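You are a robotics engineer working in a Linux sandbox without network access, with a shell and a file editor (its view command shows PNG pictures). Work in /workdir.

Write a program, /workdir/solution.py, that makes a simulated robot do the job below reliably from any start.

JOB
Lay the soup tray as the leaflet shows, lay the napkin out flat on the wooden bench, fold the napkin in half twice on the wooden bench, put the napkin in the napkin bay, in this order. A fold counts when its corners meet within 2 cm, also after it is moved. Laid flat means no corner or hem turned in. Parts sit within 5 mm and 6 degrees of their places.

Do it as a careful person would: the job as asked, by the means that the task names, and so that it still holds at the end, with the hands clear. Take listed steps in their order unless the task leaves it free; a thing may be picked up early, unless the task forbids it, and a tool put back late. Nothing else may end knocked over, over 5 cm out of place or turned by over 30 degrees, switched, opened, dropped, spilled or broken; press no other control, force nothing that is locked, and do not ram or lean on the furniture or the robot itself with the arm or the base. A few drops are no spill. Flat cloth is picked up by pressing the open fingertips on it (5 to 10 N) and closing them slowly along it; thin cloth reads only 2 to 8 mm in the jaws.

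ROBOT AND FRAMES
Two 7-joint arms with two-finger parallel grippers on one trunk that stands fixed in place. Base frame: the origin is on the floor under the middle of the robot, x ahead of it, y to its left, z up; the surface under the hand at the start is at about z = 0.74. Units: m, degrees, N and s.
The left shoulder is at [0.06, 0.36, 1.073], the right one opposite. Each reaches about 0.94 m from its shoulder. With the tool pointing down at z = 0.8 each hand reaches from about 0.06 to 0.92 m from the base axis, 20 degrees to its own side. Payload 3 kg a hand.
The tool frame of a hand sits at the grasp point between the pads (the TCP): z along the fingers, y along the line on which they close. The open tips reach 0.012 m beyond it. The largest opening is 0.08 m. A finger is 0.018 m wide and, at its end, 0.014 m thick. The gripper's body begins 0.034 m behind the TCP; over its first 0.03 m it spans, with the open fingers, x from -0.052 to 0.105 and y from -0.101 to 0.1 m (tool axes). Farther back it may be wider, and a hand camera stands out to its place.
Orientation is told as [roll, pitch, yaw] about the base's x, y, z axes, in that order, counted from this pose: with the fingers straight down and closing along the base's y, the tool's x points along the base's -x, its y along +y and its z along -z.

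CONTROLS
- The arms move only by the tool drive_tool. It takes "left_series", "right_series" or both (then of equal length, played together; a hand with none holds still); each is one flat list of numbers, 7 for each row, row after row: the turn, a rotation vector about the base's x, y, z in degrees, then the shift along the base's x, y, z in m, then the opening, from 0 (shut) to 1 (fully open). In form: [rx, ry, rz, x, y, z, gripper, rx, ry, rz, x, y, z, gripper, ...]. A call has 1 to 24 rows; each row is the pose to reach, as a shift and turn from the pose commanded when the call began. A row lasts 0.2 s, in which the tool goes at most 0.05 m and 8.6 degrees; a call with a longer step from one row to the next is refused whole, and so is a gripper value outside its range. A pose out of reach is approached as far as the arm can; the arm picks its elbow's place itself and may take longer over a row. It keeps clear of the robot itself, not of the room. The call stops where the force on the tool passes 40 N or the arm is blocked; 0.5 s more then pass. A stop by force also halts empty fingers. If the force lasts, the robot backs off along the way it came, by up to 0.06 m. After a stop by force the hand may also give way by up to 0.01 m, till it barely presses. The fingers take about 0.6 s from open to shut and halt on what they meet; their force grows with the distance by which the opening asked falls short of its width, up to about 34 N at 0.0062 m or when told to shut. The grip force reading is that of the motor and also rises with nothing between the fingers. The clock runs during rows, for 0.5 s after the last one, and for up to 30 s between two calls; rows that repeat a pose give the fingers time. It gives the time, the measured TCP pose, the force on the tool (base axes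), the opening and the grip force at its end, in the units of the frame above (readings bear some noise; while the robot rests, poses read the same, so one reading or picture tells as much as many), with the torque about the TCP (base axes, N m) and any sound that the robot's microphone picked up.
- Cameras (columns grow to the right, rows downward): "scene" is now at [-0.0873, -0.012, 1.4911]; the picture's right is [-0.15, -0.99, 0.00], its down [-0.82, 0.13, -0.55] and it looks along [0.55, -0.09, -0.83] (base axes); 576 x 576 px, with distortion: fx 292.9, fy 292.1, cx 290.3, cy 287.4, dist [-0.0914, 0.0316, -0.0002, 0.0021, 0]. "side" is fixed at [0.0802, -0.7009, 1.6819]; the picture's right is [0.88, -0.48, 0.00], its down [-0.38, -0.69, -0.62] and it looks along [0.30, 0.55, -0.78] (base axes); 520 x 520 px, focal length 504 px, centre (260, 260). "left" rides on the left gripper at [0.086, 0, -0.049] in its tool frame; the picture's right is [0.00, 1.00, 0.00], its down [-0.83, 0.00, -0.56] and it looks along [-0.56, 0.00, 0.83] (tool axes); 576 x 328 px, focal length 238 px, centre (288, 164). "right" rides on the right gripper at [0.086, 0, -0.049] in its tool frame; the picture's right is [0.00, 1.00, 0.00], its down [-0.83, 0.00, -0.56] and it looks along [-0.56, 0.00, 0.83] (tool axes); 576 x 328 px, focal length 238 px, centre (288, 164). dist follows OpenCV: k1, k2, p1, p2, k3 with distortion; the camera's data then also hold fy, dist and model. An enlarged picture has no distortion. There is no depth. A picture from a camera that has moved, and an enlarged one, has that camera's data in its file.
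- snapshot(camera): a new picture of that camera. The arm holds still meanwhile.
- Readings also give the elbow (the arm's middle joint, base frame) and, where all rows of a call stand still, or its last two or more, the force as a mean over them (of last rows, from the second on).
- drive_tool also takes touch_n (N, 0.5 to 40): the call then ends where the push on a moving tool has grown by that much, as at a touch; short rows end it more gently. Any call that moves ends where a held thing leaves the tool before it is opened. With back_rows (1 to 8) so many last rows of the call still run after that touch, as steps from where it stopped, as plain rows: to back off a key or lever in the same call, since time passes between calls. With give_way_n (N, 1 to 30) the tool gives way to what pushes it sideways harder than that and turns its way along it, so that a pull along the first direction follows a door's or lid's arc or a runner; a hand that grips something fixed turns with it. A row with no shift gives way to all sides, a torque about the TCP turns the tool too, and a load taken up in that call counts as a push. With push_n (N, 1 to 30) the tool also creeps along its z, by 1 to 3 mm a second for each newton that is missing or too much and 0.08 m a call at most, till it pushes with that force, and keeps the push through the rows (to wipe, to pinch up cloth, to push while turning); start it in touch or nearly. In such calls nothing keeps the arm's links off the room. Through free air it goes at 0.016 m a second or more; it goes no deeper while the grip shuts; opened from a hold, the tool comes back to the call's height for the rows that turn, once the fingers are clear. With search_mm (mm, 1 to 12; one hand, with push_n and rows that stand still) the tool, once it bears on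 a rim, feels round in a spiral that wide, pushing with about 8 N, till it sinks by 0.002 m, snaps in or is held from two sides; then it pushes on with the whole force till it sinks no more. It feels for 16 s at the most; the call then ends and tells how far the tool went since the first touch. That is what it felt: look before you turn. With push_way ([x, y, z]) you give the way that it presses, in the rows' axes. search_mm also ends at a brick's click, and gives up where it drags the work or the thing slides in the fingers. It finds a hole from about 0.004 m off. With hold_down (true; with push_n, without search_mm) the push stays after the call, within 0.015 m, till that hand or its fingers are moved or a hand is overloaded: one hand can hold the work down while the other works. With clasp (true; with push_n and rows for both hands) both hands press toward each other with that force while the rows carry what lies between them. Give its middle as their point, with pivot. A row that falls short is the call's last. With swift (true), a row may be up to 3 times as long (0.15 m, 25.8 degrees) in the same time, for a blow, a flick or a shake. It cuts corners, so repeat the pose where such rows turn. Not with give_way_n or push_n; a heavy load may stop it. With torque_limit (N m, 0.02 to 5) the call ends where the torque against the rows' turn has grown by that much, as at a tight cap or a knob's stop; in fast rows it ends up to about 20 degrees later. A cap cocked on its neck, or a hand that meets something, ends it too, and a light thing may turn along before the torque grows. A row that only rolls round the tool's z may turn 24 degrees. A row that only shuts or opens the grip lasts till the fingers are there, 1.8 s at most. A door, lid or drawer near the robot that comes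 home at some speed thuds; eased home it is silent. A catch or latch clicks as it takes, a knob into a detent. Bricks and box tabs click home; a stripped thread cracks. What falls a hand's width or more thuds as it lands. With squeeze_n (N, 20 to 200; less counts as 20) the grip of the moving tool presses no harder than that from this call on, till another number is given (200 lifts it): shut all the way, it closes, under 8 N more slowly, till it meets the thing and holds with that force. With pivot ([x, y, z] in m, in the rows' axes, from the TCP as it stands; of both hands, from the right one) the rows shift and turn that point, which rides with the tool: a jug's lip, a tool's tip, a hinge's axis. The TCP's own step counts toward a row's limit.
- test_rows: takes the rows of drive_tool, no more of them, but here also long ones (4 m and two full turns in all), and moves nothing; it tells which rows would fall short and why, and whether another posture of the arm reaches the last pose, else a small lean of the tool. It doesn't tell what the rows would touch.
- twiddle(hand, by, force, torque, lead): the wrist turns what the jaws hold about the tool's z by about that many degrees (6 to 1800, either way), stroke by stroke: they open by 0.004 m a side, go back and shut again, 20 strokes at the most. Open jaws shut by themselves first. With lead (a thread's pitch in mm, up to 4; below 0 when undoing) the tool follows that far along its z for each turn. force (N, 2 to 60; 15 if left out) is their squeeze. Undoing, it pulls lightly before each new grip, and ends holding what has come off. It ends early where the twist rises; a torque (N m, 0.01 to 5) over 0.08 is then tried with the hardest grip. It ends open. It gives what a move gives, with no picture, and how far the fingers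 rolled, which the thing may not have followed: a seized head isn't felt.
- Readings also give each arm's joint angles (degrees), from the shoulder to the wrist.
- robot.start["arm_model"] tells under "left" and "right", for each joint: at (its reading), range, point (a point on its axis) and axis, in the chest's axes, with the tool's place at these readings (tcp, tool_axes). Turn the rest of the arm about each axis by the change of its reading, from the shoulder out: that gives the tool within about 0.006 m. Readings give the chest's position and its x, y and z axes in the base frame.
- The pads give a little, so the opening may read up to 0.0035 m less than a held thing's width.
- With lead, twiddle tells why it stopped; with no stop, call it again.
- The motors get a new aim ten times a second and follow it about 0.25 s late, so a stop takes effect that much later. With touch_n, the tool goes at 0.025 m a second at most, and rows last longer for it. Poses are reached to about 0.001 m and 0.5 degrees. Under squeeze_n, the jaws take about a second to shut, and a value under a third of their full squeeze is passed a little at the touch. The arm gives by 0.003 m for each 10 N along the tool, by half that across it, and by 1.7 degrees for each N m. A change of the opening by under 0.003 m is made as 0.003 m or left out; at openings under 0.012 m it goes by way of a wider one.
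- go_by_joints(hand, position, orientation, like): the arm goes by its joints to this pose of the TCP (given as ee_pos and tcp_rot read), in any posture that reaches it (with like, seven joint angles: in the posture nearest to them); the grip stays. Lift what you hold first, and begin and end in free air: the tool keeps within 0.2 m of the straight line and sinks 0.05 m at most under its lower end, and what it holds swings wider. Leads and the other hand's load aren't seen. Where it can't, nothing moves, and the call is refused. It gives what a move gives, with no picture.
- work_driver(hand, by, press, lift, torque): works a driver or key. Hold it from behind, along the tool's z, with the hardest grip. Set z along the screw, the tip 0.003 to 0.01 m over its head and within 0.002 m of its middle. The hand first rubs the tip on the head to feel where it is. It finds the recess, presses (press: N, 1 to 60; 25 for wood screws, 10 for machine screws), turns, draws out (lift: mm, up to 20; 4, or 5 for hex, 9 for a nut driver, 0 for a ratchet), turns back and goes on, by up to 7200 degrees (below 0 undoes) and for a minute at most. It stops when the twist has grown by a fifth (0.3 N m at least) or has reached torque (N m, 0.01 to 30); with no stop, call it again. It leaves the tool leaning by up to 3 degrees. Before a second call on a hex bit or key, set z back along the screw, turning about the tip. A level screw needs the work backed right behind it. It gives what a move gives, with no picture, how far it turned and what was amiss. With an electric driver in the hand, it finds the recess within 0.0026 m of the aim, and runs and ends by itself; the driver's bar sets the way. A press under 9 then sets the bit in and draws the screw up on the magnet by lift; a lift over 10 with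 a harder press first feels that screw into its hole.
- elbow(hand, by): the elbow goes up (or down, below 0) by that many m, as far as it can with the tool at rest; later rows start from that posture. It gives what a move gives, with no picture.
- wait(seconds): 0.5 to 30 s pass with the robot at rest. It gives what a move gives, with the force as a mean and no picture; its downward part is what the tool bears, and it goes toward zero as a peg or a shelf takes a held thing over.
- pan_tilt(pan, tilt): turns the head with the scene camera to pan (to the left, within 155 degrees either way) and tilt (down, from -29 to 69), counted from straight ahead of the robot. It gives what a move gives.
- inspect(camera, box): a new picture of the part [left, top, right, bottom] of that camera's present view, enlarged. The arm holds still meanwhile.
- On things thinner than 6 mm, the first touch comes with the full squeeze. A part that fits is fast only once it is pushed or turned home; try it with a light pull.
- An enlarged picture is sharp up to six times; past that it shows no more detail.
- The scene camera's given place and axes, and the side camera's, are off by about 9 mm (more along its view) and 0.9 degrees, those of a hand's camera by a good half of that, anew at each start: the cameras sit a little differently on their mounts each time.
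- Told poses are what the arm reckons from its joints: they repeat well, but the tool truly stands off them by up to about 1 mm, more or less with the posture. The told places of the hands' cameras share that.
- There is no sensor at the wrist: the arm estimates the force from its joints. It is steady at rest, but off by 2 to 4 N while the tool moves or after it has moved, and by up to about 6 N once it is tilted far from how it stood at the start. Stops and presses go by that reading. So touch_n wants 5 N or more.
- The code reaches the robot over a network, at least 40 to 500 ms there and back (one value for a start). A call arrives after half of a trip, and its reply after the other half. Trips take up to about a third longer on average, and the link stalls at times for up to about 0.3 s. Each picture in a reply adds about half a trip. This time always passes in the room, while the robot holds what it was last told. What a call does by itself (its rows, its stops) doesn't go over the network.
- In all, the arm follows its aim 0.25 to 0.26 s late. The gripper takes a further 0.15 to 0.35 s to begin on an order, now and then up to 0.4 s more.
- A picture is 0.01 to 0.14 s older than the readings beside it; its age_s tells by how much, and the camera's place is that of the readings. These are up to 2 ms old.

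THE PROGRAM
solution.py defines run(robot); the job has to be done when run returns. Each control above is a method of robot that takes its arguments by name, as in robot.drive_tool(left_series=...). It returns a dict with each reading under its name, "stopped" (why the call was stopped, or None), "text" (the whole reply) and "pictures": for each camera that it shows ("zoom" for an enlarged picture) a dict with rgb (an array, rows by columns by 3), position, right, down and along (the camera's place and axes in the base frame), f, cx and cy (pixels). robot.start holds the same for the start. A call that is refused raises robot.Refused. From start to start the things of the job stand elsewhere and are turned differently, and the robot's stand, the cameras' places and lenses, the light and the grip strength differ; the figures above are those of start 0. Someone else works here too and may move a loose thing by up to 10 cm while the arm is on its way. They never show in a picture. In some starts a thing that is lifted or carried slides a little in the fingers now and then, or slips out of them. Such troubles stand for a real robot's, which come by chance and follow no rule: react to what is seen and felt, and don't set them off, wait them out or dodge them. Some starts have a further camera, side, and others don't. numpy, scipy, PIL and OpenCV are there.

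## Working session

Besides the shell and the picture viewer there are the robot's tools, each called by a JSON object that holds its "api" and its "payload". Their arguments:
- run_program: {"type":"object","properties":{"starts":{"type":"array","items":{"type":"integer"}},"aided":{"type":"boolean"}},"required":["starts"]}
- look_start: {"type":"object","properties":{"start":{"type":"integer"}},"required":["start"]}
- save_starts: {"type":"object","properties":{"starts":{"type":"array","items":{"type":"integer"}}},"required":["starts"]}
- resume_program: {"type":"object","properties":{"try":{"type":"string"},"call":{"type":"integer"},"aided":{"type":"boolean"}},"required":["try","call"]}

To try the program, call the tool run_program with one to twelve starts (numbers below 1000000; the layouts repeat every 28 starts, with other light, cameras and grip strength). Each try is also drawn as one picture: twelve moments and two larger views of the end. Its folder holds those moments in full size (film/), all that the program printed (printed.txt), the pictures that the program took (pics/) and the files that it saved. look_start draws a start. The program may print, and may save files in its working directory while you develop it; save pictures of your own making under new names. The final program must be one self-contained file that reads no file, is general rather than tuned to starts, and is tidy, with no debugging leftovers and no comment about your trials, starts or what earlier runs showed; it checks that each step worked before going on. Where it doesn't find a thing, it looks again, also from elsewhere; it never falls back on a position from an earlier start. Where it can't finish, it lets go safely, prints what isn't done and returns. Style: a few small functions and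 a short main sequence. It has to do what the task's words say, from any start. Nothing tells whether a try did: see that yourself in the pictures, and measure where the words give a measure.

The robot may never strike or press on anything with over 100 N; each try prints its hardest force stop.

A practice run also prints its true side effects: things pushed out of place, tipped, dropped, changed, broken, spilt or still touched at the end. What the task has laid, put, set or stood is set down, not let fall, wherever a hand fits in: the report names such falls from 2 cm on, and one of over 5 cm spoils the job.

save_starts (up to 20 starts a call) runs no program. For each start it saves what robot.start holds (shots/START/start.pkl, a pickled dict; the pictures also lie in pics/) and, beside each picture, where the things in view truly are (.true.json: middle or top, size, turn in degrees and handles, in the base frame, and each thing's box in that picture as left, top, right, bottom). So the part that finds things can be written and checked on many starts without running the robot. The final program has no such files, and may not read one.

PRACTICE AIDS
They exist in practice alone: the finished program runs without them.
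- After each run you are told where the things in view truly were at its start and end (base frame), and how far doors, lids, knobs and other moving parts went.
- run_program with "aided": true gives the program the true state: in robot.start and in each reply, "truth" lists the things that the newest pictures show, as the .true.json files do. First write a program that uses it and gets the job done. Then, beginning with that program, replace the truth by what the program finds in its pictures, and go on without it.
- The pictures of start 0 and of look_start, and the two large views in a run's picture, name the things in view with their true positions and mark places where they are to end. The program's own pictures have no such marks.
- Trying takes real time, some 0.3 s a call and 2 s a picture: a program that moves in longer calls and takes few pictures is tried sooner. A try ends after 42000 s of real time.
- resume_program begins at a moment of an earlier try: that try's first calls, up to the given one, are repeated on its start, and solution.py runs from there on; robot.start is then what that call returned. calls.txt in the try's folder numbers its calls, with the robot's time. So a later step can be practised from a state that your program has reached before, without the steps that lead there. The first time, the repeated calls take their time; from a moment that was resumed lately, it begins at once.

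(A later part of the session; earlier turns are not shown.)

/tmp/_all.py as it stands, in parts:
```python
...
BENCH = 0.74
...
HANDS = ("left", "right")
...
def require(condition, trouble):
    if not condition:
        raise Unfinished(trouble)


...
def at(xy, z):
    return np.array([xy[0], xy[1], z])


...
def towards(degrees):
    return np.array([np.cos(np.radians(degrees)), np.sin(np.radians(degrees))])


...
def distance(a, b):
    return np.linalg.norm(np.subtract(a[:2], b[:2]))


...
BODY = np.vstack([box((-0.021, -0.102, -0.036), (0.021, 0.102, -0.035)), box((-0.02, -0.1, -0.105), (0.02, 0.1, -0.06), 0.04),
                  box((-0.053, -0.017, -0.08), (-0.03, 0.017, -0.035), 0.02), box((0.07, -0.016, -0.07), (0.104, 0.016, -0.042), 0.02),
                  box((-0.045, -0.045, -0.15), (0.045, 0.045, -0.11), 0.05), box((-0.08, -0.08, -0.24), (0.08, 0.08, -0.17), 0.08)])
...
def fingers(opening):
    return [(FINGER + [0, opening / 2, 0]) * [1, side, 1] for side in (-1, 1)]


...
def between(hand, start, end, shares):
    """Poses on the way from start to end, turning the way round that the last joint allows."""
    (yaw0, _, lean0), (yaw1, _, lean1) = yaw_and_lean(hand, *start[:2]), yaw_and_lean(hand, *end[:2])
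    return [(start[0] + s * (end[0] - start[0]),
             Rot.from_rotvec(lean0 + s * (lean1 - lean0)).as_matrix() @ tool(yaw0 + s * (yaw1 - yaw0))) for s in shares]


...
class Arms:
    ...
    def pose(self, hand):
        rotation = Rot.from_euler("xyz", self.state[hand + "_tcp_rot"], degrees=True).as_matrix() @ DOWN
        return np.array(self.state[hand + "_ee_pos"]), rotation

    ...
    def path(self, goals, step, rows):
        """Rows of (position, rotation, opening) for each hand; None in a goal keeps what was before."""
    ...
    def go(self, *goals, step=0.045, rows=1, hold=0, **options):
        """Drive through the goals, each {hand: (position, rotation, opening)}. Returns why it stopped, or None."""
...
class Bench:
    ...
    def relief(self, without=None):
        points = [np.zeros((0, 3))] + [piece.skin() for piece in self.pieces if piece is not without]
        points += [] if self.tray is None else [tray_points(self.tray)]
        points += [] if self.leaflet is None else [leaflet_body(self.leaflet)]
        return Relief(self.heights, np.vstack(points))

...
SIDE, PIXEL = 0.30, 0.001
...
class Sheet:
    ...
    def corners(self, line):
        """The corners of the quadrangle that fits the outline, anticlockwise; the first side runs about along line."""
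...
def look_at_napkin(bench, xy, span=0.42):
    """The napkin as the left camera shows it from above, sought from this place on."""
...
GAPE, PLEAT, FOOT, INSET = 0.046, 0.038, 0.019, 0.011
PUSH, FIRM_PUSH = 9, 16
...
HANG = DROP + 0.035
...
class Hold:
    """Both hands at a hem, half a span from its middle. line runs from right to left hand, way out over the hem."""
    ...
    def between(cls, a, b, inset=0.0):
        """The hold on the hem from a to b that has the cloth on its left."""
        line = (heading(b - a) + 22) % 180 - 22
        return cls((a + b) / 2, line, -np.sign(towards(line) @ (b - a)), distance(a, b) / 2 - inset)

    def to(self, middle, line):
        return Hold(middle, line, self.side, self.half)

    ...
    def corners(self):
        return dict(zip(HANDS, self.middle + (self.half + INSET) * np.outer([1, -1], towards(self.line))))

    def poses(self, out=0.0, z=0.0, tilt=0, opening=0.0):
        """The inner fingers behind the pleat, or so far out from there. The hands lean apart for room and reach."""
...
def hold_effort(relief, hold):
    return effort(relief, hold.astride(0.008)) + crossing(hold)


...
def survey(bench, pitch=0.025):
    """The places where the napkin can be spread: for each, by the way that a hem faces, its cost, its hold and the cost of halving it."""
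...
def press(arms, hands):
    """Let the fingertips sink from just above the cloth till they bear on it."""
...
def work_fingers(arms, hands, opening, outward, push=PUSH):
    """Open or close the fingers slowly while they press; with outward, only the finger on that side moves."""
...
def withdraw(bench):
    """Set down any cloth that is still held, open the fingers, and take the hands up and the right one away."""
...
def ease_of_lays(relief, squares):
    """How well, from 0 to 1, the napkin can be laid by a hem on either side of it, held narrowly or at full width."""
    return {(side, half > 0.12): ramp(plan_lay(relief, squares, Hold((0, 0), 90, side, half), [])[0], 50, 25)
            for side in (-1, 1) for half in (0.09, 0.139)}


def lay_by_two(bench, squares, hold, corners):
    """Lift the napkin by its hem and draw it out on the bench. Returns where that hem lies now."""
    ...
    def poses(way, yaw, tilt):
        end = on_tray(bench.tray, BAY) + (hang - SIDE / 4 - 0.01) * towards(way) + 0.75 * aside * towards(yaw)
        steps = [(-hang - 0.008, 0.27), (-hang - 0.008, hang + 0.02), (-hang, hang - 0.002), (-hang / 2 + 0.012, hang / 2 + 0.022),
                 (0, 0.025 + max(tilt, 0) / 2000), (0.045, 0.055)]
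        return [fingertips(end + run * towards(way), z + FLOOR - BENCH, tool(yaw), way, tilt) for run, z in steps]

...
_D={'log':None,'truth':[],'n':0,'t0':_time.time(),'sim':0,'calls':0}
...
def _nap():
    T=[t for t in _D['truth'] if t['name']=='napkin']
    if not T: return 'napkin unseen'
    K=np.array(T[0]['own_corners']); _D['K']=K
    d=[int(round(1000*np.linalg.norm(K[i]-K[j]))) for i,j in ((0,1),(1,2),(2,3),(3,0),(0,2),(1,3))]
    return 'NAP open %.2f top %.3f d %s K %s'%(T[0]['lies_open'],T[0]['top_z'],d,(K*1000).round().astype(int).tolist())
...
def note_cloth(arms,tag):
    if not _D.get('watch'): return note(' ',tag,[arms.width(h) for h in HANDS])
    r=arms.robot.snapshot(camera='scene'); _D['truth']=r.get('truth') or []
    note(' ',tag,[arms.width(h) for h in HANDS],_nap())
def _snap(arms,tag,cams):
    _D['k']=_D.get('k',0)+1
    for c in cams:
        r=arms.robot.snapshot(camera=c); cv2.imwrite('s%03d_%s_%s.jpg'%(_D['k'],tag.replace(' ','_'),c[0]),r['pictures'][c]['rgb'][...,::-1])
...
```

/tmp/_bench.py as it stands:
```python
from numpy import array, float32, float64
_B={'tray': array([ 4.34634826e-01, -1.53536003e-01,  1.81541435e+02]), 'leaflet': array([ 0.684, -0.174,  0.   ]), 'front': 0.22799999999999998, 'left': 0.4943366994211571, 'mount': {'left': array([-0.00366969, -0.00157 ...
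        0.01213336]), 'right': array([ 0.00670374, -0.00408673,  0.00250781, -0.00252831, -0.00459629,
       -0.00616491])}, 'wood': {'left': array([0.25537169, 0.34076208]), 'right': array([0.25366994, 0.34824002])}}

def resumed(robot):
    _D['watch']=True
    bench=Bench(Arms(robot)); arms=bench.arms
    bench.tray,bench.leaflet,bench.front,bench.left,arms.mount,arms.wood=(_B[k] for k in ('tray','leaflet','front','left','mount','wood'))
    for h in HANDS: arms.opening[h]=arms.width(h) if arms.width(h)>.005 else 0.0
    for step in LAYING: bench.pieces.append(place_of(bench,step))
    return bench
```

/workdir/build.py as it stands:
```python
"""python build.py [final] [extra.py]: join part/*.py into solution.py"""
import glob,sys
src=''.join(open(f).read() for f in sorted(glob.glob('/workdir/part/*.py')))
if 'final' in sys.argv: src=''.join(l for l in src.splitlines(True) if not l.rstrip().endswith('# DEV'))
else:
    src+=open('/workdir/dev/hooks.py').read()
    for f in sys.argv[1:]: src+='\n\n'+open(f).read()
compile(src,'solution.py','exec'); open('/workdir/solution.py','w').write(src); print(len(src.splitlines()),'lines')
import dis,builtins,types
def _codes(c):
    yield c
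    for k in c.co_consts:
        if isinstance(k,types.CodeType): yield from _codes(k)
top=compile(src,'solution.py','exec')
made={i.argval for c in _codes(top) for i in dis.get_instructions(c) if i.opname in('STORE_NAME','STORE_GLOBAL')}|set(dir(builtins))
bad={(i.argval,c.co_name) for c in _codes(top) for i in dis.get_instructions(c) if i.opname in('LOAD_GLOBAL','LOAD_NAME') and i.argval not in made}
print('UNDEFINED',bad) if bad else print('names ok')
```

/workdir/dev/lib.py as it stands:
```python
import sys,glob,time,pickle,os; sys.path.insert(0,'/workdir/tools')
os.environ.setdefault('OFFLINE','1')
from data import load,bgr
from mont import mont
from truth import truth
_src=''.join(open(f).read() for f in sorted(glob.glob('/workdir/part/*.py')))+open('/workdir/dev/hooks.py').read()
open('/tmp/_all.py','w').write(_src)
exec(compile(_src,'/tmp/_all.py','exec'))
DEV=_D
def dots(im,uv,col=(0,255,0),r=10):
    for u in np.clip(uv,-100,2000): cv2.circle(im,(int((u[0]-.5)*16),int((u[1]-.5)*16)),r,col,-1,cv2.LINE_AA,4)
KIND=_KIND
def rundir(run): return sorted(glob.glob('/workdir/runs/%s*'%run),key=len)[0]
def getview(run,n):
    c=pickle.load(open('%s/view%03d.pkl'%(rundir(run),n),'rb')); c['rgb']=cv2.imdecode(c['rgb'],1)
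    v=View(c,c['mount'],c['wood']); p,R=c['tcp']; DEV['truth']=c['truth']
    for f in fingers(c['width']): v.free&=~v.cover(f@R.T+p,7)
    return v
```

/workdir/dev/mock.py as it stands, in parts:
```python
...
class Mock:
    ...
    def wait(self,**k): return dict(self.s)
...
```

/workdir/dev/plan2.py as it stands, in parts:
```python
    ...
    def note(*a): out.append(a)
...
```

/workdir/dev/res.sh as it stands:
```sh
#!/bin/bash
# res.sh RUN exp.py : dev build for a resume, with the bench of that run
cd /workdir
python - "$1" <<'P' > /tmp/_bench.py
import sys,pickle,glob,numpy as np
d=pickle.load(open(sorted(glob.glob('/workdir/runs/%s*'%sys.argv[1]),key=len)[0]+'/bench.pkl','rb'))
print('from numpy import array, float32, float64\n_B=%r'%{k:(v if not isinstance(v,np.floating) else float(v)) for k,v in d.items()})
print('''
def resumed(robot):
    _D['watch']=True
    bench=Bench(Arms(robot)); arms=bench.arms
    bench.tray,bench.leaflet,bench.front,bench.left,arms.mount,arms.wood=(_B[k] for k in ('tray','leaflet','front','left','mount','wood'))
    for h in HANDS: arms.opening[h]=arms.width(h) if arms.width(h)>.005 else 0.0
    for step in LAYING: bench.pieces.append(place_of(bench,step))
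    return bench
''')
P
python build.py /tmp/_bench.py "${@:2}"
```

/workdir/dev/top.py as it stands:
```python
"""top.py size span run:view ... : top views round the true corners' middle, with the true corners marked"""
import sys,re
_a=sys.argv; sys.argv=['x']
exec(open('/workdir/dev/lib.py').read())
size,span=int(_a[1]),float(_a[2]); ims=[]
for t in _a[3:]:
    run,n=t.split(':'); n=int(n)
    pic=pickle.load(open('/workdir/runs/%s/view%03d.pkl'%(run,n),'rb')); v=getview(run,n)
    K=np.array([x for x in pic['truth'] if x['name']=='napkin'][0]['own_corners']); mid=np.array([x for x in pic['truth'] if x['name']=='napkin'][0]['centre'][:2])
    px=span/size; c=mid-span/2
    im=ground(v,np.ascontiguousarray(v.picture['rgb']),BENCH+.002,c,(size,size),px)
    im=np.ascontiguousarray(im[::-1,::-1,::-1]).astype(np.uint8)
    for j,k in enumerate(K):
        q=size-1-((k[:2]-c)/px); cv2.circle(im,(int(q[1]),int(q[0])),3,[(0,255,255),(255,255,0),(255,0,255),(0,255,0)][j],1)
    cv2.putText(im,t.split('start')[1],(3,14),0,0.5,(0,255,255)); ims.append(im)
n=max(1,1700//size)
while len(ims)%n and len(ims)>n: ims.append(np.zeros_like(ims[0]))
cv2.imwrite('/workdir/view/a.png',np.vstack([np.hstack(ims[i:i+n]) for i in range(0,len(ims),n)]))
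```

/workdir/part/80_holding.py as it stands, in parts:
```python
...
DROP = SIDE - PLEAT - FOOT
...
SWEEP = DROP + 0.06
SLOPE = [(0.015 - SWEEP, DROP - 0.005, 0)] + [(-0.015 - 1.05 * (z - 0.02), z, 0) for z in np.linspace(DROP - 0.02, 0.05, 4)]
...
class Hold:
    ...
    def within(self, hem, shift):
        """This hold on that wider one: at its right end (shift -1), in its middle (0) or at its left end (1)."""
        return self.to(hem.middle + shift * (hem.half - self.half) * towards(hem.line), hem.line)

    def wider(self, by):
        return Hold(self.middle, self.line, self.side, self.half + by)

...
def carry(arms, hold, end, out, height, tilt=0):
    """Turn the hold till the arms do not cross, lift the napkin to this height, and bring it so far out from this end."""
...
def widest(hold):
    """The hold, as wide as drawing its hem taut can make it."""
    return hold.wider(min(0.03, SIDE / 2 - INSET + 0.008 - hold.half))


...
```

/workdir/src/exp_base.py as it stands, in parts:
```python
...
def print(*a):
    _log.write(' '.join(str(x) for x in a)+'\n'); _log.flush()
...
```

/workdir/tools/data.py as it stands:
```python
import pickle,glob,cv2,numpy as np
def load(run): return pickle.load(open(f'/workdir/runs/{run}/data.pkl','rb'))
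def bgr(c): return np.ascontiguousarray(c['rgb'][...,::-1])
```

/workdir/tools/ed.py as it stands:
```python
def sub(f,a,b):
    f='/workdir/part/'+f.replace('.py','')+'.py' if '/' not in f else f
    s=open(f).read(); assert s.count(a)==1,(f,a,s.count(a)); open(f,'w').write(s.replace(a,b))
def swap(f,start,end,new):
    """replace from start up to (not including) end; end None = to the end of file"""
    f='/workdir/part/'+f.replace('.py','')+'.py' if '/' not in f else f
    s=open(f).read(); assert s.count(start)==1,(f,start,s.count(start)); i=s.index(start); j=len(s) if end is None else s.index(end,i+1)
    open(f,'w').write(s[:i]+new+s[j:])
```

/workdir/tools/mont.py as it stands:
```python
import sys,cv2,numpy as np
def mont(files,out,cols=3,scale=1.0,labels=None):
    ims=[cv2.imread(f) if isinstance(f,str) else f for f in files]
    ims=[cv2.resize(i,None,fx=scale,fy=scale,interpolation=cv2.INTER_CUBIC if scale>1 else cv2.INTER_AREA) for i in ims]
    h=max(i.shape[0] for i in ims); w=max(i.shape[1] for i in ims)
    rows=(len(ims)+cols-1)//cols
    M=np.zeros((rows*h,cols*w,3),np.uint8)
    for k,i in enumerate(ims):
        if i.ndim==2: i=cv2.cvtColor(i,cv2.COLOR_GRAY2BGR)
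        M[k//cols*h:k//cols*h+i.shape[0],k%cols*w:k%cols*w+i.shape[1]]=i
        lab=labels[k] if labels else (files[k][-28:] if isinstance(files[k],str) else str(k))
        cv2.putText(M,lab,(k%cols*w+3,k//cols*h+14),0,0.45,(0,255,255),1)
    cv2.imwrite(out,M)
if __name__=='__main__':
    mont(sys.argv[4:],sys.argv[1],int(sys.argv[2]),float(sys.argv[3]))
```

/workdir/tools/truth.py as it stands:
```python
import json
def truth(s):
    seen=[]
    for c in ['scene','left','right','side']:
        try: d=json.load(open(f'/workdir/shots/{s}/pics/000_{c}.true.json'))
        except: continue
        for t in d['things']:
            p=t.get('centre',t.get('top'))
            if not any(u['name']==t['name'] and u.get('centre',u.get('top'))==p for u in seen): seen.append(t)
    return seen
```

```bash
cd /workdir; cat > dev/exp/e91.py <<'E'
def look(bench,near,tag):
    sheet=look_at_napkin(bench,near); print(tag,'v%d'%_D['n'],'%.3f'%sheet.share,_nap().split(' K ')[0]); return sheet
def offs(arms,tag,end):
    note_cloth(arms,tag); K=_D['K']; m=(arms.pose('left')[0]+arms.pose('right')[0])/2
    print('  ',tag,[(int(1000*(k[:2]-m[:2])@towards(end.way)),int(1000*(k[:2]-m[:2])@towards(end.line)),int(1000*(k[2]-BENCH))) for k in K])
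NEW=[[(-0.014,0.045,-25),(-0.010,0.038,-25)],[(-0.044,0.013,-22),(-0.048,0.009,-15)],[(0.002,0.009,-10)],[(0,0.007,5)]]
BAD=[[(-0.04,0.02,10),(0,0.008,5)],[(0,0.007,5)]]
MODE={}
def run(robot):
    global set_down,draw_taut
    bench=resumed(robot); arms=bench.arms; squares=survey(bench); ease=ease_of_lays(bench.relief(),squares)
    taut=draw_taut
    def draw_taut(arms,end,out):
        wide=taut(arms,end,out); e=wide.to(end.middle,end.line)
        for A,n in MODE['shake']:
            offs(arms,'before',e)
            print('   shake',A,arms.go(*([e.poses(out+A,HANG),e.poses(out-A,HANG)]*n),e.poses(out,HANG),step=0.15,swift=True,hold=1))
            offs(arms,'just after',e); _snap(arms,'shaken',['scene']); arms.robot.wait(seconds=2)
        if MODE['shake']: offs(arms,'settled',e)
        return wide
    def set_down(arms,end):
        outward=towards(end.way)
        for k,part in enumerate(MODE['landing']):
            arms.go(*(end.poses(*s) for s in part),step=0.02,hold=1)
            if MODE['landing'] is NEW and k<3: _snap(arms,'l%d'%k,['left']); offs(arms,'l%d'%k,end)
        press(arms,HANDS)
        work_fingers(arms,HANDS,0.036,-outward)
        level={hand:(arms.pose(hand)[0]+at(0.001*outward,-0.002),rotation) for hand,(_,rotation) in end.poses().items()}
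        arms.go(level,rows=3,hold=3,push_n=FIRM_PUSH)
        if MODE['landing'] is NEW: _snap(arms,'l3',['left'])
        work_fingers(arms,HANDS,0.078,outward,FIRM_PUSH); offs(arms,'opened',end)
    sheet=look(bench,(0.6,0.25),'flat'); last=None
    def lay(side,landing,shake=()):
        nonlocal sheet
        MODE.update(landing=landing,shake=shake)
        c=sheet.corners(60); hems=[Hold.between(c[k],c[k-3],INSET) for k in range(4)]
        hold=min((h for h in hems if h.side==side),key=lambda h:hold_effort(bench.relief(),h))
        try:
            last=lay_by_two(bench,squares,hold,[0,180]); withdraw(bench)
            sheet=look(bench,last.middle-SIDE/2*towards(last.way),'laid %d %s'%(side,'NEW' if landing is NEW else 'BAD'))
        except Unfinished as t:
            print('trouble',t); withdraw(bench); sheet=look(bench,sheet.middle,'after trouble')
    lay(1,BAD); lay(-1,NEW,[(0.035,4),(0.07,5)]); lay(1,NEW); lay(-1,BAD); lay(-1,NEW)
E
bash dev/res.sh 073_start1 dev/exp/e91.py
```

```text
2187 lines
names ok
```

{"api": "resume_program", "payload": {"try": "073_start1", "call": 131, "aided": true}}

```text
start 1: the program ran to its end; ended at 629 s after 191 calls; force stops 0; side effects: none; picture: runs/091_start1/film.png
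truly, at the start (base frame, m): soup tray middle [0.436, -0.153, 0.751], turned -178.0 degrees; straw bowl stand middle [0.281, -0.448, 0.762], turned -131.0 degrees; clay soup bowl middle [0.294, -0.688, 0.777], turned -140.0 degrees; soup bowl lid middle [0.443, -0.563, 0.771], turned -90.0 degrees; sauce dish middle [0.644, -0.555, 0.757], turned 13.0 degrees; sauce dish middle [0.577, -0.662, 0.767], turned 66.0 degrees; sauce dish middle [0.498, -0.635, 0.767], turned -90.0 degrees; cork coaster middle [0.43, -0.409, 0.754], turned 9.0 degrees; red clay tumbler middle [0.518, -0.459, 0.786], turned -90.0 degrees; salt shaker middle [0.656, -0.468, 0.769], turned -126.0 degrees; napkin middle [0.785, 0.268, 0.756], its own corners [[0.752, 0.24, 0.741], [0.739, 0.266, 0.772], [0.724, 0.328, 0.741], [0.876, 0.213, 0.741]], 28% lying open; wooden bench top [0.63, -0.2, 0.74], turned -90.0 degrees; napkin bay top [0.497, -0.105, 0.746], turned -178.0 degrees; tray leaflet middle [0.78, -0.171, 0.873], turned -90.0 degrees; table ware board middle [0.44, -0.545, 0.745], turned -90.0 degrees
truly, at the end (base frame, m): soup tray middle [0.436, -0.153, 0.751], turned -178.0 degrees; straw bowl stand middle [0.281, -0.448, 0.762], turned -131.0 degrees; clay soup bowl middle [0.294, -0.688, 0.777], turned -140.0 degrees; soup bowl lid middle [0.443, -0.563, 0.771], turned -90.0 degrees; sauce dish middle [0.644, -0.555, 0.757], turned 13.0 degrees; sauce dish middle [0.577, -0.662, 0.767], turned 66.0 degrees; sauce dish middle [0.498, -0.635, 0.767], turned -90.0 degrees; cork coaster middle [0.43, -0.409, 0.754], turned 9.0 degrees; red clay tumbler middle [0.518, -0.459, 0.786], turned -90.0 degrees; salt shaker middle [0.656, -0.468, 0.769], turned -126.0 degrees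; napkin middle [0.651, 0.195, 0.745], its own corners [[0.465, 0.154, 0.741], [0.624, 0.036, 0.741], [0.764, 0.289, 0.753], [0.665, 0.386, 0.741]], 61% lying open; wooden bench top [0.63, -0.2, 0.74], turned -90.0 degrees; napkin bay top [0.497, -0.105, 0.746], turned -178.0 degrees; tray leaflet middle [0.78, -0.171, 0.873], turned -90.0 degrees
flat v1 1.012 NAP open 0.99 top 0.751 d [303, 294, 304, 304, 429, 423]
   opened [(-49, -150, 0), (-243, -148, 2), (-248, 150, 1), (-43, 149, 0)]
laid 1 BAD v4 0.834 NAP open 0.82 top 0.756 d [194, 299, 213, 302, 364, 362]
   before [(4, -157, 36), (11, -153, 249), (-3, 153, 243), (6, 143, 31)]
   shake 0.035 None
   just after [(18, -155, 35), (9, -153, 249), (-2, 152, 247), (33, 142, 37)]
   before [(1, -156, 34), (7, -153, 248), (-4, 152, 247), (7, 147, 34)]
   shake 0.07 None
   just after [(3, -158, 36), (5, -152, 249), (0, 151, 247), (56, 137, 41)]
   settled [(2, -158, 34), (5, -152, 249), (-1, 151, 247), (1, 147, 32)]
   l0 [(-229, -155, 1), (25, -151, 17), (22, 153, 15), (-228, 149, 1)]
   l1 [(-185, -162, 1), (30, -151, 1), (31, 153, 1), (-192, 143, 1)]
   l2 [(-184, -176, 1), (29, -152, 1), (28, 153, 1), (-216, 127, 1)]
   opened [(-153, -174, 1), (64, -151, 2), (69, 153, 1), (-181, 131, 1)]
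laid -1 NEW v7 0.797 NAP open 0.79 top 0.756 d [219, 305, 248, 307, 394, 374]
   l0 [(24, -152, 19), (-225, -149, 1), (-228, 152, 1), (27, 155, 16)]
   l1 [(30, -152, 16), (-188, -146, 1), (-183, 158, 1), (33, 153, 1)]
   l2 [(28, -152, 1), (-217, -126, 1), (-186, 175, 1), (32, 153, 1)]
   opened [(67, -152, 1), (-178, -131, 1), (-151, 173, 1), (65, 154, 2)]
laid 1 NEW v10 0.783 NAP open 0.77 top 0.754 d [244, 305, 217, 302, 390, 372]
   opened [(-243, -154, 1), (-23, -148, 1), (-55, 149, 0), (-246, 147, 1)]
laid -1 BAD v13 0.798 NAP open 0.79 top 0.758 d [221, 299, 192, 301, 356, 371]
   l0 [(-194, -129, 1), (-4, -140, 1), (-1, 150, 48), (-162, 169, 1)]
   l1 [(-161, -132, 1), (30, -142, 1), (0, 149, 20), (-125, 166, 1)]
   l2 [(-166, -145, 1), (29, -140, 1), (0, 150, 20), (-152, 158, 1)]
   opened [(-127, -149, 1), (68, -140, 0), (25, 150, 12), (-122, 154, 1)]
laid -1 NEW v16 0.622 NAP open 0.61 top 0.764 d [198, 289, 139, 306, 328, 352]
```

```bash
cd /workdir; ls runs/091_start1 | grep jpg | tr '\n' ' '; python dev/top.py 400 0.42 091_start1:4 091_start1:7 091_start1:10 091_start1:13; python - <<'E'
import cv2,glob,numpy as np
f=sorted(glob.glob('/workdir/runs/091_start1/s*_l?_l.jpg'))[:8]
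ims=[cv2.resize(cv2.imread(x)[40:328,88:488],(400,288)) for x in f]
a=cv2.imread('/workdir/view/a.png')[:,:1600]
cv2.imwrite('/workdir/view/b.png',np.vstack([a,np.hstack(ims[:4]),np.hstack(ims[4:])]))
E
```

```text
s001_shaken_s.jpg s002_shaken_s.jpg s003_l0_l.jpg s004_l1_l.jpg s005_l2_l.jpg s006_l3_l.jpg s007_l0_l.jpg s008_l1_l.jpg s009_l2_l.jpg s010_l3_l.jpg s011_l0_l.jpg s012_l1_l.jpg s013_l2_l.jpg s014_l3_l.jpg 
```

View /workdir/view/b.png

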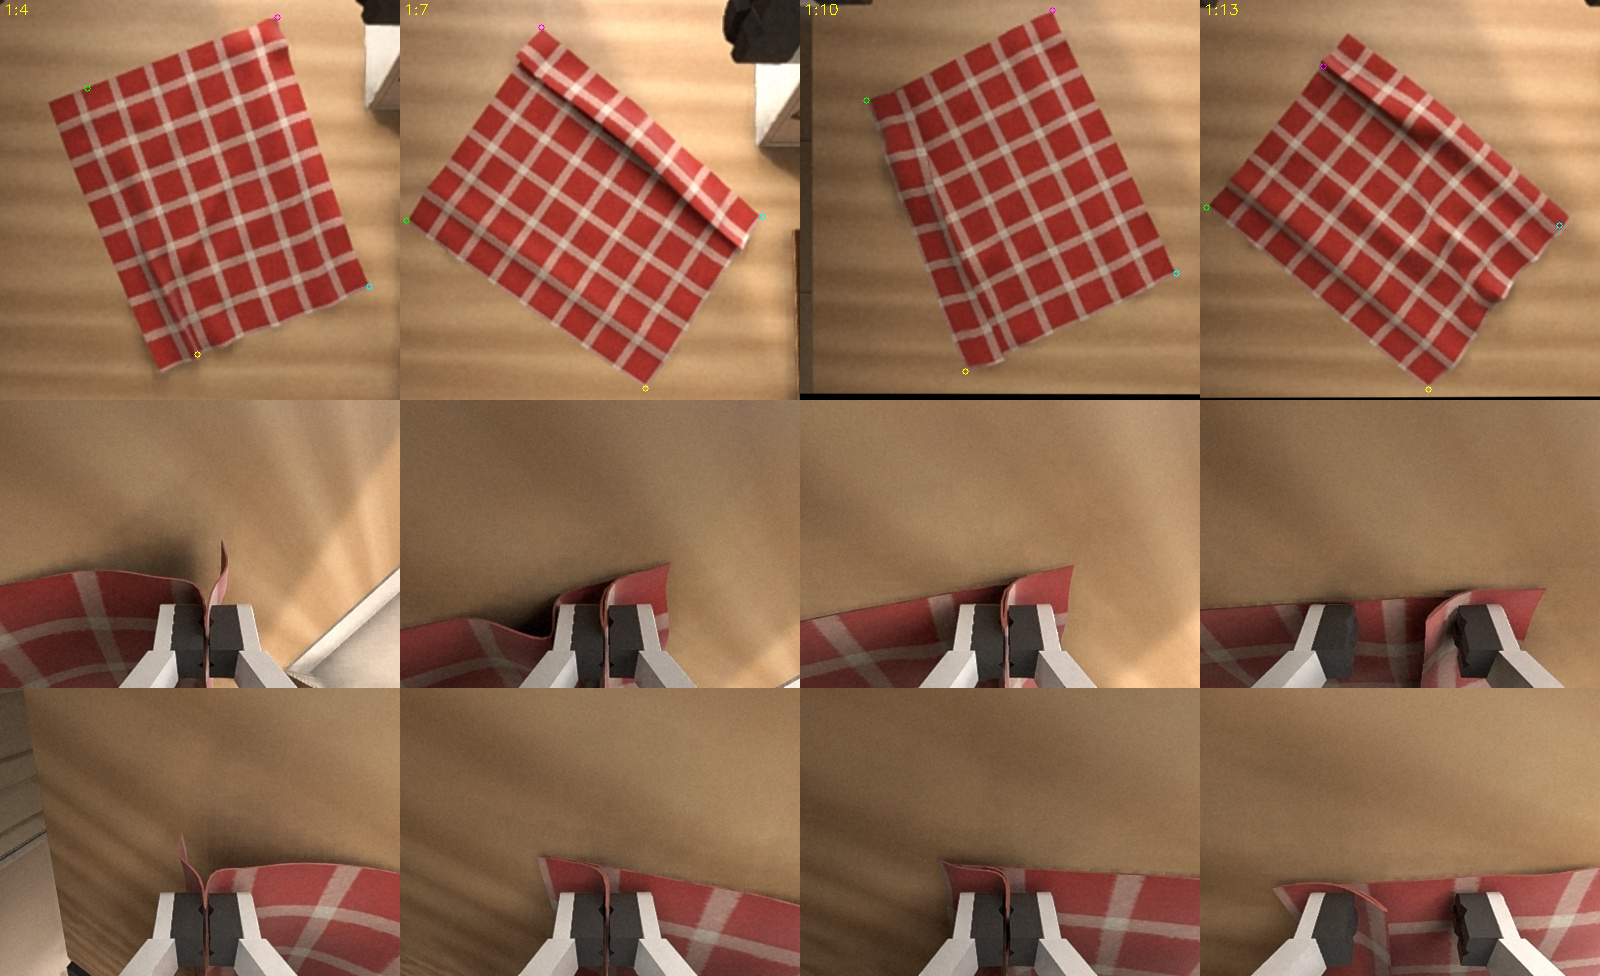

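```bash
cd /workdir
python - <<'E'
import re,glob,numpy as np
rows=[]
for d in sorted(glob.glob('/workdir/runs/089_start*')):
    L=open(d+'/log.txt').read().splitlines(); c2=False
    for i,l in enumerate(L):
        if l.startswith('ends'): c2=False
        if l.startswith('  corners'): c2=True
        if l.startswith('taut') and c2:
            g=[x for x in L[max(0,i-8):i] if x.startswith('  go')]
            def P(x): 
                m=re.findall(r'\(([lr]) \[(.*?)\] \[.*?\] err \S+ \[(.*?)\]',x); return {a:(np.array(b.split(),float),np.array(c.split(),float)) for a,b,c in m}
            a=P([x for x in g if 'touch_n' not in x][-1]); b=P(g[-1])
            if len(a)<2 or len(b)<2: continue
            u=b['l'][0]-b['r'][0]; u/=np.linalg.norm(u)
            w=l.split()
            nxt=[x for x in L[i:i+6] if x.startswith('  go')]
            c=P(nxt[0])
            u2=c['l'][0]-c['r'][0]; u2/=np.linalg.norm(u2)
            rows.append((round(1000*(float(w[1])+float(w[2])),1),round(1000*float(w[2]),1),w[3][0],round(-(b['l'][1])@u,1),round(b['r'][1]@u,1),round(-(c['l'][1])@u2,1),round(c['r'][1]@u2,1)))
rows.sort()
print(len(rows)); print(' | '.join(' '.join(map(str,r)) for r in rows))
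E
```

```text
70
136.6 1.5 T 5.7 3.7 2.4 1.2 | 138.0 7.7 T 3.1 5.0 2.6 3.9 | 138.1 0.3 T 3.5 5.4 0.4 3.0 | 138.5 0.8 T 3.3 5.4 0.0 2.2 | 139.0 -1.2 T 5.7 4.6 4.0 3.0 | 139.0 -0.8 T 4.6 4.4 2.4 2.7 | 139.1 -1.0 T 5.8 6.1 3.8 2.8 | 139.1 -0.9 T 4.7 4.3 4.0 3.5 | 139.4 -1.3 T 4.5 4.0 3.4 3.8 | 139.6 -1.3 T 5.7 5.5 3.4 3.0 | 139.6 -0.3 T 4.8 3.7 2.8 2.1 | 139.6 4.3 T 4.7 6.2 4.1 4.2 | 139.7 -1.1 T 5.0 5.3 2.7 2.8 | 139.7 -0.5 T 5.2 5.6 4.5 3.0 | 139.8 -0.8 T 4.8 4.4 2.7 1.1 | 139.8 -0.3 T 3.3 3.7 1.3 3.6 | 140.1 3.0 T 4.4 4.8 1.5 4.4 | 140.4 1.4 T 4.0 5.2 2.9 4.6 | 140.4 5.5 T 5.0 3.5 4.0 3.0 | 140.5 5.4 T 2.0 2.5 1.3 1.5 | 140.6 1.7 T 2.2 3.6 3.8 5.3 | 140.6 6.1 T 1.5 2.5 3.5 4.4 | 140.9 1.8 T 3.0 2.4 1.4 0.4 | 141.1 7.2 T 3.1 3.4 3.8 2.7 | 141.2 3.2 T 4.2 5.6 2.4 2.8 | 141.3 5.9 T 3.5 2.1 2.5 1.6 | 141.4 3.6 T -0.2 -1.2 -0.3 -0.7 | 141.6 6.8 T 1.1 3.0 2.4 4.7 | 141.8 7.1 T 3.3 3.5 1.1 1.3 | 141.9 5.3 T 3.2 2.1 2.8 1.5 | 142.2 2.5 T 4.2 5.4 2.9 4.9 | 142.2 4.6 T 4.8 4.8 3.4 3.3 | 142.4 6.0 T 0.5 -0.9 -0.1 -0.1 | 142.6 5.1 T 3.2 3.1 2.2 1.6 | 142.6 5.7 T 4.6 3.4 2.9 2.0 | 142.7 5.7 T 4.6 3.3 3.2 1.8 | 142.8 3.2 T 1.4 3.1 1.9 0.6 | 142.9 4.0 T 4.8 5.5 3.9 4.7 | 142.9 4.2 T 3.8 2.5 3.9 1.1 | 142.9 4.5 T 2.7 3.0 -0.5 1.7 | 142.9 5.6 T 2.4 2.6 2.9 3.2 | 143.1 4.1 T 2.7 2.3 2.9 2.4 | 143.1 11.5 T 3.3 3.7 1.3 1.6 | 143.3 5.6 T 4.2 2.6 2.4 2.0 | 143.5 7.3 T 3.4 3.8 3.1 2.0 | 143.7 4.5 T 3.9 2.4 0.2 0.2 | 143.8 5.9 T 3.5 2.5 2.5 1.8 | 143.8 6.4 T 5.5 2.7 4.3 2.8 | 143.8 8.9 T 2.1 3.7 1.2 2.6 | 144.0 4.0 T 3.1 1.9 0.5 0.6 | 144.5 2.8 T 3.6 3.7 2.0 1.5 | 144.5 5.7 T 1.6 2.1 3.6 5.0 | 144.6 6.9 T 0.4 2.8 3.2 5.1 | 145.0 7.8 F 4.0 3.5 3.5 2.6 | 145.0 8.0 T 5.1 4.2 5.0 4.4 | 145.2 5.6 T 3.3 2.8 2.1 0.3 | 145.2 9.4 F 3.3 3.8 7.3 9.3 | 145.3 4.5 T -0.1 2.9 -0.8 0.9 | 145.3 7.1 F 3.6 2.6 8.0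 6.3 | 146.1 6.0 F 3.5 1.8 2.7 1.0 | 146.2 4.8 F 1.8 2.5 4.0 5.1 | 146.2 5.5 F 2.4 3.8 4.1 6.6 | 146.2 6.6 F 2.5 2.3 6.0 9.0 | 146.3 5.7 F 2.1 3.7 5.4 6.4 | 146.3 8.4 T 0.7 5.8 1.0 3.8 | 146.4 5.2 F 1.8 2.9 2.2 4.4 | 146.4 7.3 F 1.3 2.6 0.1 1.8 | 146.4 8.1 F 1.0 2.8 -0.2 -1.4 | 146.5 13.8 F 0.2 1.7 -0.6 -1.6 | 146.9 12.9 T 2.3 4.3 2.8 3.1
```

```bash
cd /workdir; grep -n "class Relief" -A42 part/*.py | cut -d- -f3- | cut -c1-170; cat dev/plan2.py
```

```text
part/50_bench.py:39:class Relief:
    """The height of what stands on the bench, cell by cell, grown sideways by each of the margins."""

    def __init__(self, ground_heights, points):
        heights = ground_heights.copy()
        np.maximum.at(heights, cells(points), points[:, 2])
        self.grown = np.array([cv2.dilate(heights, disc(margin)) for margin in MARGINS])

    def rise(self, points):
        """For each margin, how far the points would have to rise to be clear."""
        return (self.grown[(slice(None), *cells(points))] - points[:, 2]).max(1)

    def crowding(self, points):
        return np.dot(self.rise(points) > -0.001, (20, 3, 1, 0.3))


class Bench:
    """Where everything was last seen, and the moves that keep clear of it. held is the piece in the right tool's frame."""

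    def __init__(self, arms):
        self.arms, self.tray, self.leaflet, self.held, self.front, self.left = arms, None, None, None, None, None
        self.pieces, self.vacated = [], []
        self.heights = np.full(CELLS, BENCH, np.float32)
        for shoulder in SHOULDER.values():
            cv2.circle(self.heights, tuple(int(k) for k in cells(shoulder)[::-1]), int(0.11 / CELL), 1.15, -1)

    def relief(self, without=None):
        points = [np.zeros((0, 3))] + [piece.skin() for piece in self.pieces if piece is not without]
        points += [] if self.tray is None else [tray_points(self.tray)]
        points += [] if self.leaflet is None else [leaflet_body(self.leaflet)]
        return Relief(self.heights, np.vstack(points))

    def room(self, xy):
        """Whether a piece can stand here, as far as the bench's edges, the leaflet and the clutter go."""
        ahead, across = in_tray(self.leaflet, xy)
        on_bench = xy[0] > self.front + 0.012 and xy[1] < self.left - 0.012
        return on_bench and self.heights[cells(xy)] < BENCH + 0.02 and not (-0.005 < ahead < 0.25 and abs(across) < 0.21)

    def is_on_tray(self, xy):
        return np.all(abs(in_tray(self.tray, xy)) < [0.16, 0.145])

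    def levels(self, xy):
        """The heights of what a piece may stand on here."""
exec(open('/workdir/dev/lib.py').read())
def true_bench(s):
    T={t['name']:t for t in truth(s)}
    b=Bench(None); tr,lf,be=T['soup tray'],T['tray leaflet'],T['wooden bench']
    b.tray=np.r_[tr['centre'][:2],tr['yaw']]; b.leaflet=np.r_[lf['centre'][:2]-.0965*towards(lf['yaw']+90),lf['yaw']+90]
    b.front=be['top'][0]-.40; b.left=be['top'][1]+.69
    for step in LAYING: b.pieces.append(place_of(b,step))
    return b
if __name__=='__main__':
  for s in map(int,sys.argv[1:]):
    os.environ['OFFLINE']='0'
    b=true_bench(s); t=time.time(); sq=survey(b); print('== %d front %.2f left %.2f tray'%(s,b.front,b.left),b.tray.round(2),len(sq),'%.1fs'%(time.time()-t))
    os.environ['OFFLINE']='1'
    os.environ['OFFLINE']='0'; out=[]
    _n=note
    def note(*a): out.append(a)
    for side in (-1,1):
        for half,c in ((.06,[]),(.08,[0]),(.08,[180]),(.14,[0,180])): plan_lay(b.relief(),sq,Hold((0,0),90,side,half),c)[1]
    print('   ',*['%s,%s,L%s/%.1f'%(*[v[:4] for v in a[1][0][0][2:].replace(']','').split()[:3]],a[1][0][1]) for a in out]); out=[]
    plan_kite(b); print('    kite',_fmt(out[0][1:]),'t %.1f'%(time.time()-t)); note=_n
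```

```bash
cd /workdir; cat > /tmp/t.py <<'E'
exec(open('/workdir/dev/lib.py').read())
for half,mid in ((0.14,(0.55,0.2)),(0.06,(0.55,0.2)),(0.14,(0.72,0.25))):
    h=Hold(mid,60,-1,half)
    for st in [(-0.046,0.05,-34),(-0.012,0.03,-34),(-0.003,0.022,-31),(0,0.014,-27),(0,0.009,-22),(0,0.007,5)]:
        print(half,st,[ (round(1000*((BODY@r.T+p)[:,2].min()-BENCH)),round(1000*((np.vstack(fingers(0.002))@r.T+p)[:,2].min()-BENCH))) for p,r in h.poses(*st).values()],end='; ')
    print()
E
python /tmp/t.py
```

```text
0.14 (-0.046, 0.05, -34) [(32, 42), (32, 42)]; 0.14 (-0.012, 0.03, -34) [(12, 22), (12, 22)]; 0.14 (-0.003, 0.022, -31) [(10, 14), (10, 14)]; 0.14 (0, 0.014, -27) [(10, 7), (10, 7)]; 0.14 (0, 0.009, -22) [(14, 3), (14, 3)]; 0.14 (0, 0.007, 5) [(45, 6), (45, 6)]; 
0.06 (-0.046, 0.05, -34) [(28, 42), (28, 42)]; 0.06 (-0.012, 0.03, -34) [(8, 22), (8, 22)]; 0.06 (-0.003, 0.022, -31) [(6, 15), (6, 15)]; 0.06 (0, 0.014, -27) [(6, 7), (6, 7)]; 0.06 (0, 0.009, -22) [(10, 4), (10, 4)]; 0.06 (0, 0.007, 5) [(33, 6), (33, 6)]; 
0.14 (-0.046, 0.05, -34) [(32, 42), (32, 42)]; 0.14 (-0.012, 0.03, -34) [(12, 22), (12, 22)]; 0.14 (-0.003, 0.022, -31) [(10, 14), (10, 14)]; 0.14 (0, 0.014, -27) [(10, 7), (10, 7)]; 0.14 (0, 0.009, -22) [(14, 3), (14, 3)]; 0.14 (0, 0.007, 5) [(45, 6), (45, 6)]; 
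```

```bash
cd /workdir; cat > dev/t47.py <<'E'
import sys,re,glob,numpy as np
for r in sys.argv[1:]:
    res=[]; after=[]
    for d in sorted(glob.glob('/workdir/runs/%s_start*'%r)):
        try: L=open(d+'/log.txt').read().splitlines()
        except: continue
        n=0; got=None; kite=None; prev=None
        for l in L:
            if l.startswith('kite') and kite is None: kite=int(re.search(r'\] (\d+)',l)[1])
            if l.startswith('by one') or (l.startswith('choice') and 'None' not in l): n+=1
            if l.startswith(' sheet') and float(l.split()[3])>0.85 and got is None: got=n
        if n: res.append('%s%s'%(got if got is not None else '>%d'%n,'f' if kite and kite<180 else 'r'))
    print(r,' '.join(res))
E
python dev/t47.py 068 073 081 083 089
```

```text
068 8r >11r >17r 6r >7r 13r >12r 13r >13r 3r 7r 4r
073 5f 3f 6f 4f 3f 4f 9f 11f 7f 3f >10f 4f
081 6f 11f 5f 3f 3f 6f 5f
083 6f 4f 16f 4f 4f 3f 4f 8f 3f 4f 17f 4f
089 5r 15r 6r 7r 10r 3r 6r 30r 3r 5r 4r 5r
```

```bash
cd /workdir; python - <<'E'
import sys; sys.path.insert(0,'/workdir/tools')
from ed import sub,swap
sub('82_spreading'," + 10 * hanging ** 2 + 6 * (way < 180)"," + 10 * hanging ** 2")
swap('80_holding','SLOPE = [','STANDBY =','''SLOPE = [(0.015 - SWEEP, DROP - 0.005, 0), (-0.228, 0.223, 0), (-0.167, 0.165, 0), (-0.107, 0.108, -17), (-0.047, 0.05, -34)]
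LANDING = [(-0.01, 0.03, -34), (-0.003, 0.022, -31), (0, 0.014, -27), (0, 0.009, -22), (0, 0.007, 5)]
''')
swap('80_holding','def draw_taut','def set_down','''def draw_taut(arms, end, out):
    """Move the hands apart till the hem between them is taut. Returns the hold with that span."""
    def span(poses):
        return distance(*(position for position, _ in poses))

    def reached():
        return wide.wider((span(map(arms.pose, HANDS)) - span(wide.poses(out, HANG).values())) / 2)

    wide = widest(end)
    arms.go(wide.poses(out, HANG), step=0.0015, touch_n=5)
    if 0 < (short := SIDE / 2 - INSET + 0.004 - reached().half) < 0.008:
        arms.go(reached().wider(short).poses(out, HANG), step=0.001, touch_n=5)
    note("taut", end.half, reached().half - end.half, arms.state["stopped"] is not None)  # DEV
    return reached().wider(-0.001)


def shake(arms, hold, out):
    """Shake the hanging napkin, so that what is turned in at its lower hem falls open."""
    note_cloth(arms, "unshaken")  # DEV
    arms.go(*5 * [hold.poses(out + 0.07, HANG), hold.poses(out - 0.07, HANG)], hold.poses(out, HANG), step=0.15, hold=3, swift=True)
    note_cloth(arms, "shaken")  # DEV


''')
sub('82_spreading','''    carry(arms, hold, hold.within(*place), -SWEEP, HANG)
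    end = draw_taut(arms, hold.within(*place), -SWEEP).within(*place)
    require(not arms.go(*(end.poses(*step) for step in SLOPE), step=0.035), "the napkin could not be drawn out")
''','''    carry(arms, hold, hold.within(*place), -AMIDST, HANG)
    end = draw_taut(arms, hold.within(*place), -AMIDST).within(*place)
    shake(arms, end, -AMIDST)
    require(not arms.go(end.poses(-SWEEP, HANG), step=0.03, hold=2), "the napkin could not be carried")
    note_cloth(arms, "settled")  # DEV
    require(not arms.go(*(end.poses(*step) for step in SLOPE), step=0.035), "the napkin could not be drawn out")
''')
sub('82_spreading',"steps = [*SLOPE[2:], (-0.03, 0.04, -10), *LANDING,","steps = [*SLOPE[2:], (-0.03, 0.04, -34), *LANDING,")
sub('80_holding',"SWEEP = DROP + 0.06\n","SWEEP, AMIDST = DROP + 0.06, 0.12\n")
E
sed -n 1,16p part/80_holding.py; python dev/plan2.py 0 5 11 13 21 2>&1 | cut -c1-220; cat dev/full_run.py
```

```text
# ---------------------------------------------------------------- handling the napkin

# The fingers, opened by GAPE, gather a pleat that is PLEAT wide, FOOT from the hem and INSET from the corner.
GAPE, PLEAT, FOOT, INSET = 0.046, 0.038, 0.019, 0.011
PUSH, FIRM_PUSH = 9, 16
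DROP = SIDE - PLEAT - FOOT
HANG = DROP + 0.035
# A lay by two hands: how far the hands are out from its end, how high, and how far they lean.
# It begins SWEEP behind, so that the lower hem is brushed along the bench.
SWEEP, AMIDST = DROP + 0.06, 0.12
SLOPE = [(0.015 - SWEEP, DROP - 0.005, 0), (-0.228, 0.223, 0), (-0.167, 0.165, 0), (-0.107, 0.108, -17), (-0.047, 0.05, -34)]
LANDING = [(-0.01, 0.03, -34), (-0.003, 0.022, -31), (0, 0.014, -27), (0, 0.009, -22), (0, 0.007, 5)]
STANDBY = (np.array([0.38, -0.18, 1.03]), tool(60))

== 0 front 0.23 left 0.59 tray [  0.44  -0.11 179.  ] 267 1.3s
    0.60,0.29,L100/1.6 0.61,0.24,L60/9.6 0.61,0.26,L100/1.0 0.69,0.19,L50/3.0 0.47,0.39,L50/10.0 0.51,0.37,L0/8.0 0.45,0.39,L50/9.9 0.43,0.37,L60/3.0
    kite (([0.47 0.12] 240) 0) t 12.8
== 5 front 0.23 left 0.59 tray [  0.42  -0.1  -95.  ] 269 1.7s
    0.61,0.31,L90/20.6 0.58,0.23,L50/25.0 0.61,0.33,L90/18.1 0.61,0.23,L50/12.7 0.41,0.45,L40/28.1 0.42,0.47,L50/19.2 0.41,0.45,L40/28.5 0.41,0.45,L40/13.8
    kite (([0.47 0.12] 240) 0.9) t 9.7
== 11 front 0.23 left 0.69 tray [  0.44   0.07 -75.  ] 311 2.0s
    0.62,0.36,L90/34.2 0.62,0.38,L90/39.2 0.62,0.38,L90/31.2 0.62,0.44,L90/28.1 0.44,0.45,L60/19.1 0.43,0.46,L60/19.6 0.43,0.46,L60/11.6 0.44,0.53,L60/11.1
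    kite (([0.62 0.19] 270) 22.35) t 11.0
== 13 front 0.23 left 0.59 tray [ 0.46 -0.02 87.  ] 347 2.1s
    0.62,0.31,L90/12.6 0.62,0.33,L90/21.6 0.62,0.32,L90/11.1 0.62,0.40,L90/13.5 0.48,0.42,L60/10.7 0.46,0.38,L70/15.0 0.46,0.36,L60/9.6 0.45,0.42,L70/4.5
    kite (([0.71 0.48] 50) 4.602) t 15.6
== 21 front 0.23 left 0.59 tray [  0.45  -0.05 100.  ] 130 0.6s
    0.65,0.29,L80/8.8 0.65,0.31,L70/15.7 0.63,0.31,L90/6.9 0.65,0.36,L80/7.3 0.48,0.39,L60/10.3 0.48,0.39,L60/15.2 0.45,0.37,L50/9.6 0.41,0.42,L70/3.4
    kite (([0.65 0.48] 60) 3.807) t 7.8
def start_no(robot):
    return _STARTS.get(tuple(float(x) for x in np.round(robot.start['left_ee_pos'],3)),0)
_run,_stand,_look,_put=run,stand_clear,look_at_napkin,put_in_bay
def look_at_napkin(bench,xy,span=0.42):
    sheet=_look(bench,xy,span)
    if span<0.35 and sheet.share<0.35:
        p=sheet.view.project(np.c_[sheet.outline,np.full(len(sheet.outline),BENCH+.005)]); a,b=p.min(0)-12,p.max(0)+12
        with contextlib.suppress(Exception): bench.arms.look('left',[int(max(a[0],0)),int(max(a[1],0)),int(min(b[0],576)),int(min(b[1],328))]); note('  zoom',_D['n'])
    return sheet
def stand_clear(bench):
    note('JOB END t=%d'%_D['sim'])
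    try:
        while _D['sim']<_D['limit']-330 and bench.pieces and not bench.held and bench.left:
            serve_napkin(bench); note('DONE t=%d'%_D['sim'])
    except Unfinished as trouble: note('UNFINISHED',trouble)
    _stand(bench)
def run(robot):
    _D['watch']=True; _D['limit']=1900; s=start_no(robot); _D['snaps']=('in bay',); _D['c']=s
    note('start',s)
    robot.pan_tilt(pan=10,tilt=52)
    try: _run(robot); note('END')
    except Exception:
        import traceback; note('CRASH',traceback.format_exc())
_STARTS={(0.496, 0.175, 1.02): 0, (0.518, 0.177, 1.041): 1, (0.601, 0.231, 1.052): 2, (0.539, 0.196, 1.068): 3, (0.577, 0.224, 1.039): 4, (0.5, 0.152, 0.999): 5, (0.602, 0.341, 1.073): 6, (0.406, 0.056, 1.067): 7, (0.508, 0.179, 1.046): 8, (0.632, 0.28, 1.065): 9, (0.546, 0.287, 1.076): 10, (0.437, 0.278, 1.038): 11, (0.613, 0.281, 1.048): 12, (0.541, 0.272, 1.045): 13, (0.594, 0.186, 0.999): 14, (0.601, 0.212, 1.014): 15, (0.477, 0.274, 1.029): 16, (0.605, 0.242, 1.035): 17, (0.596, 0.336, 0.978): 18, (0.629, 0.187, 1.016): 19, (0.54, 0.174, 1.031): 20, (0.581, 0.255, 1.047): 21, (0.65, 0.253, 1.061): 22, (0.619, 0.213, 0.978): 23, (0.637, 0.162, 1.003): 24, (0.577, 0.165, 1.036): 25, (0.564, 0.221, 0.999): 26, (0.492, 0.18, 1.069): 27}
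```

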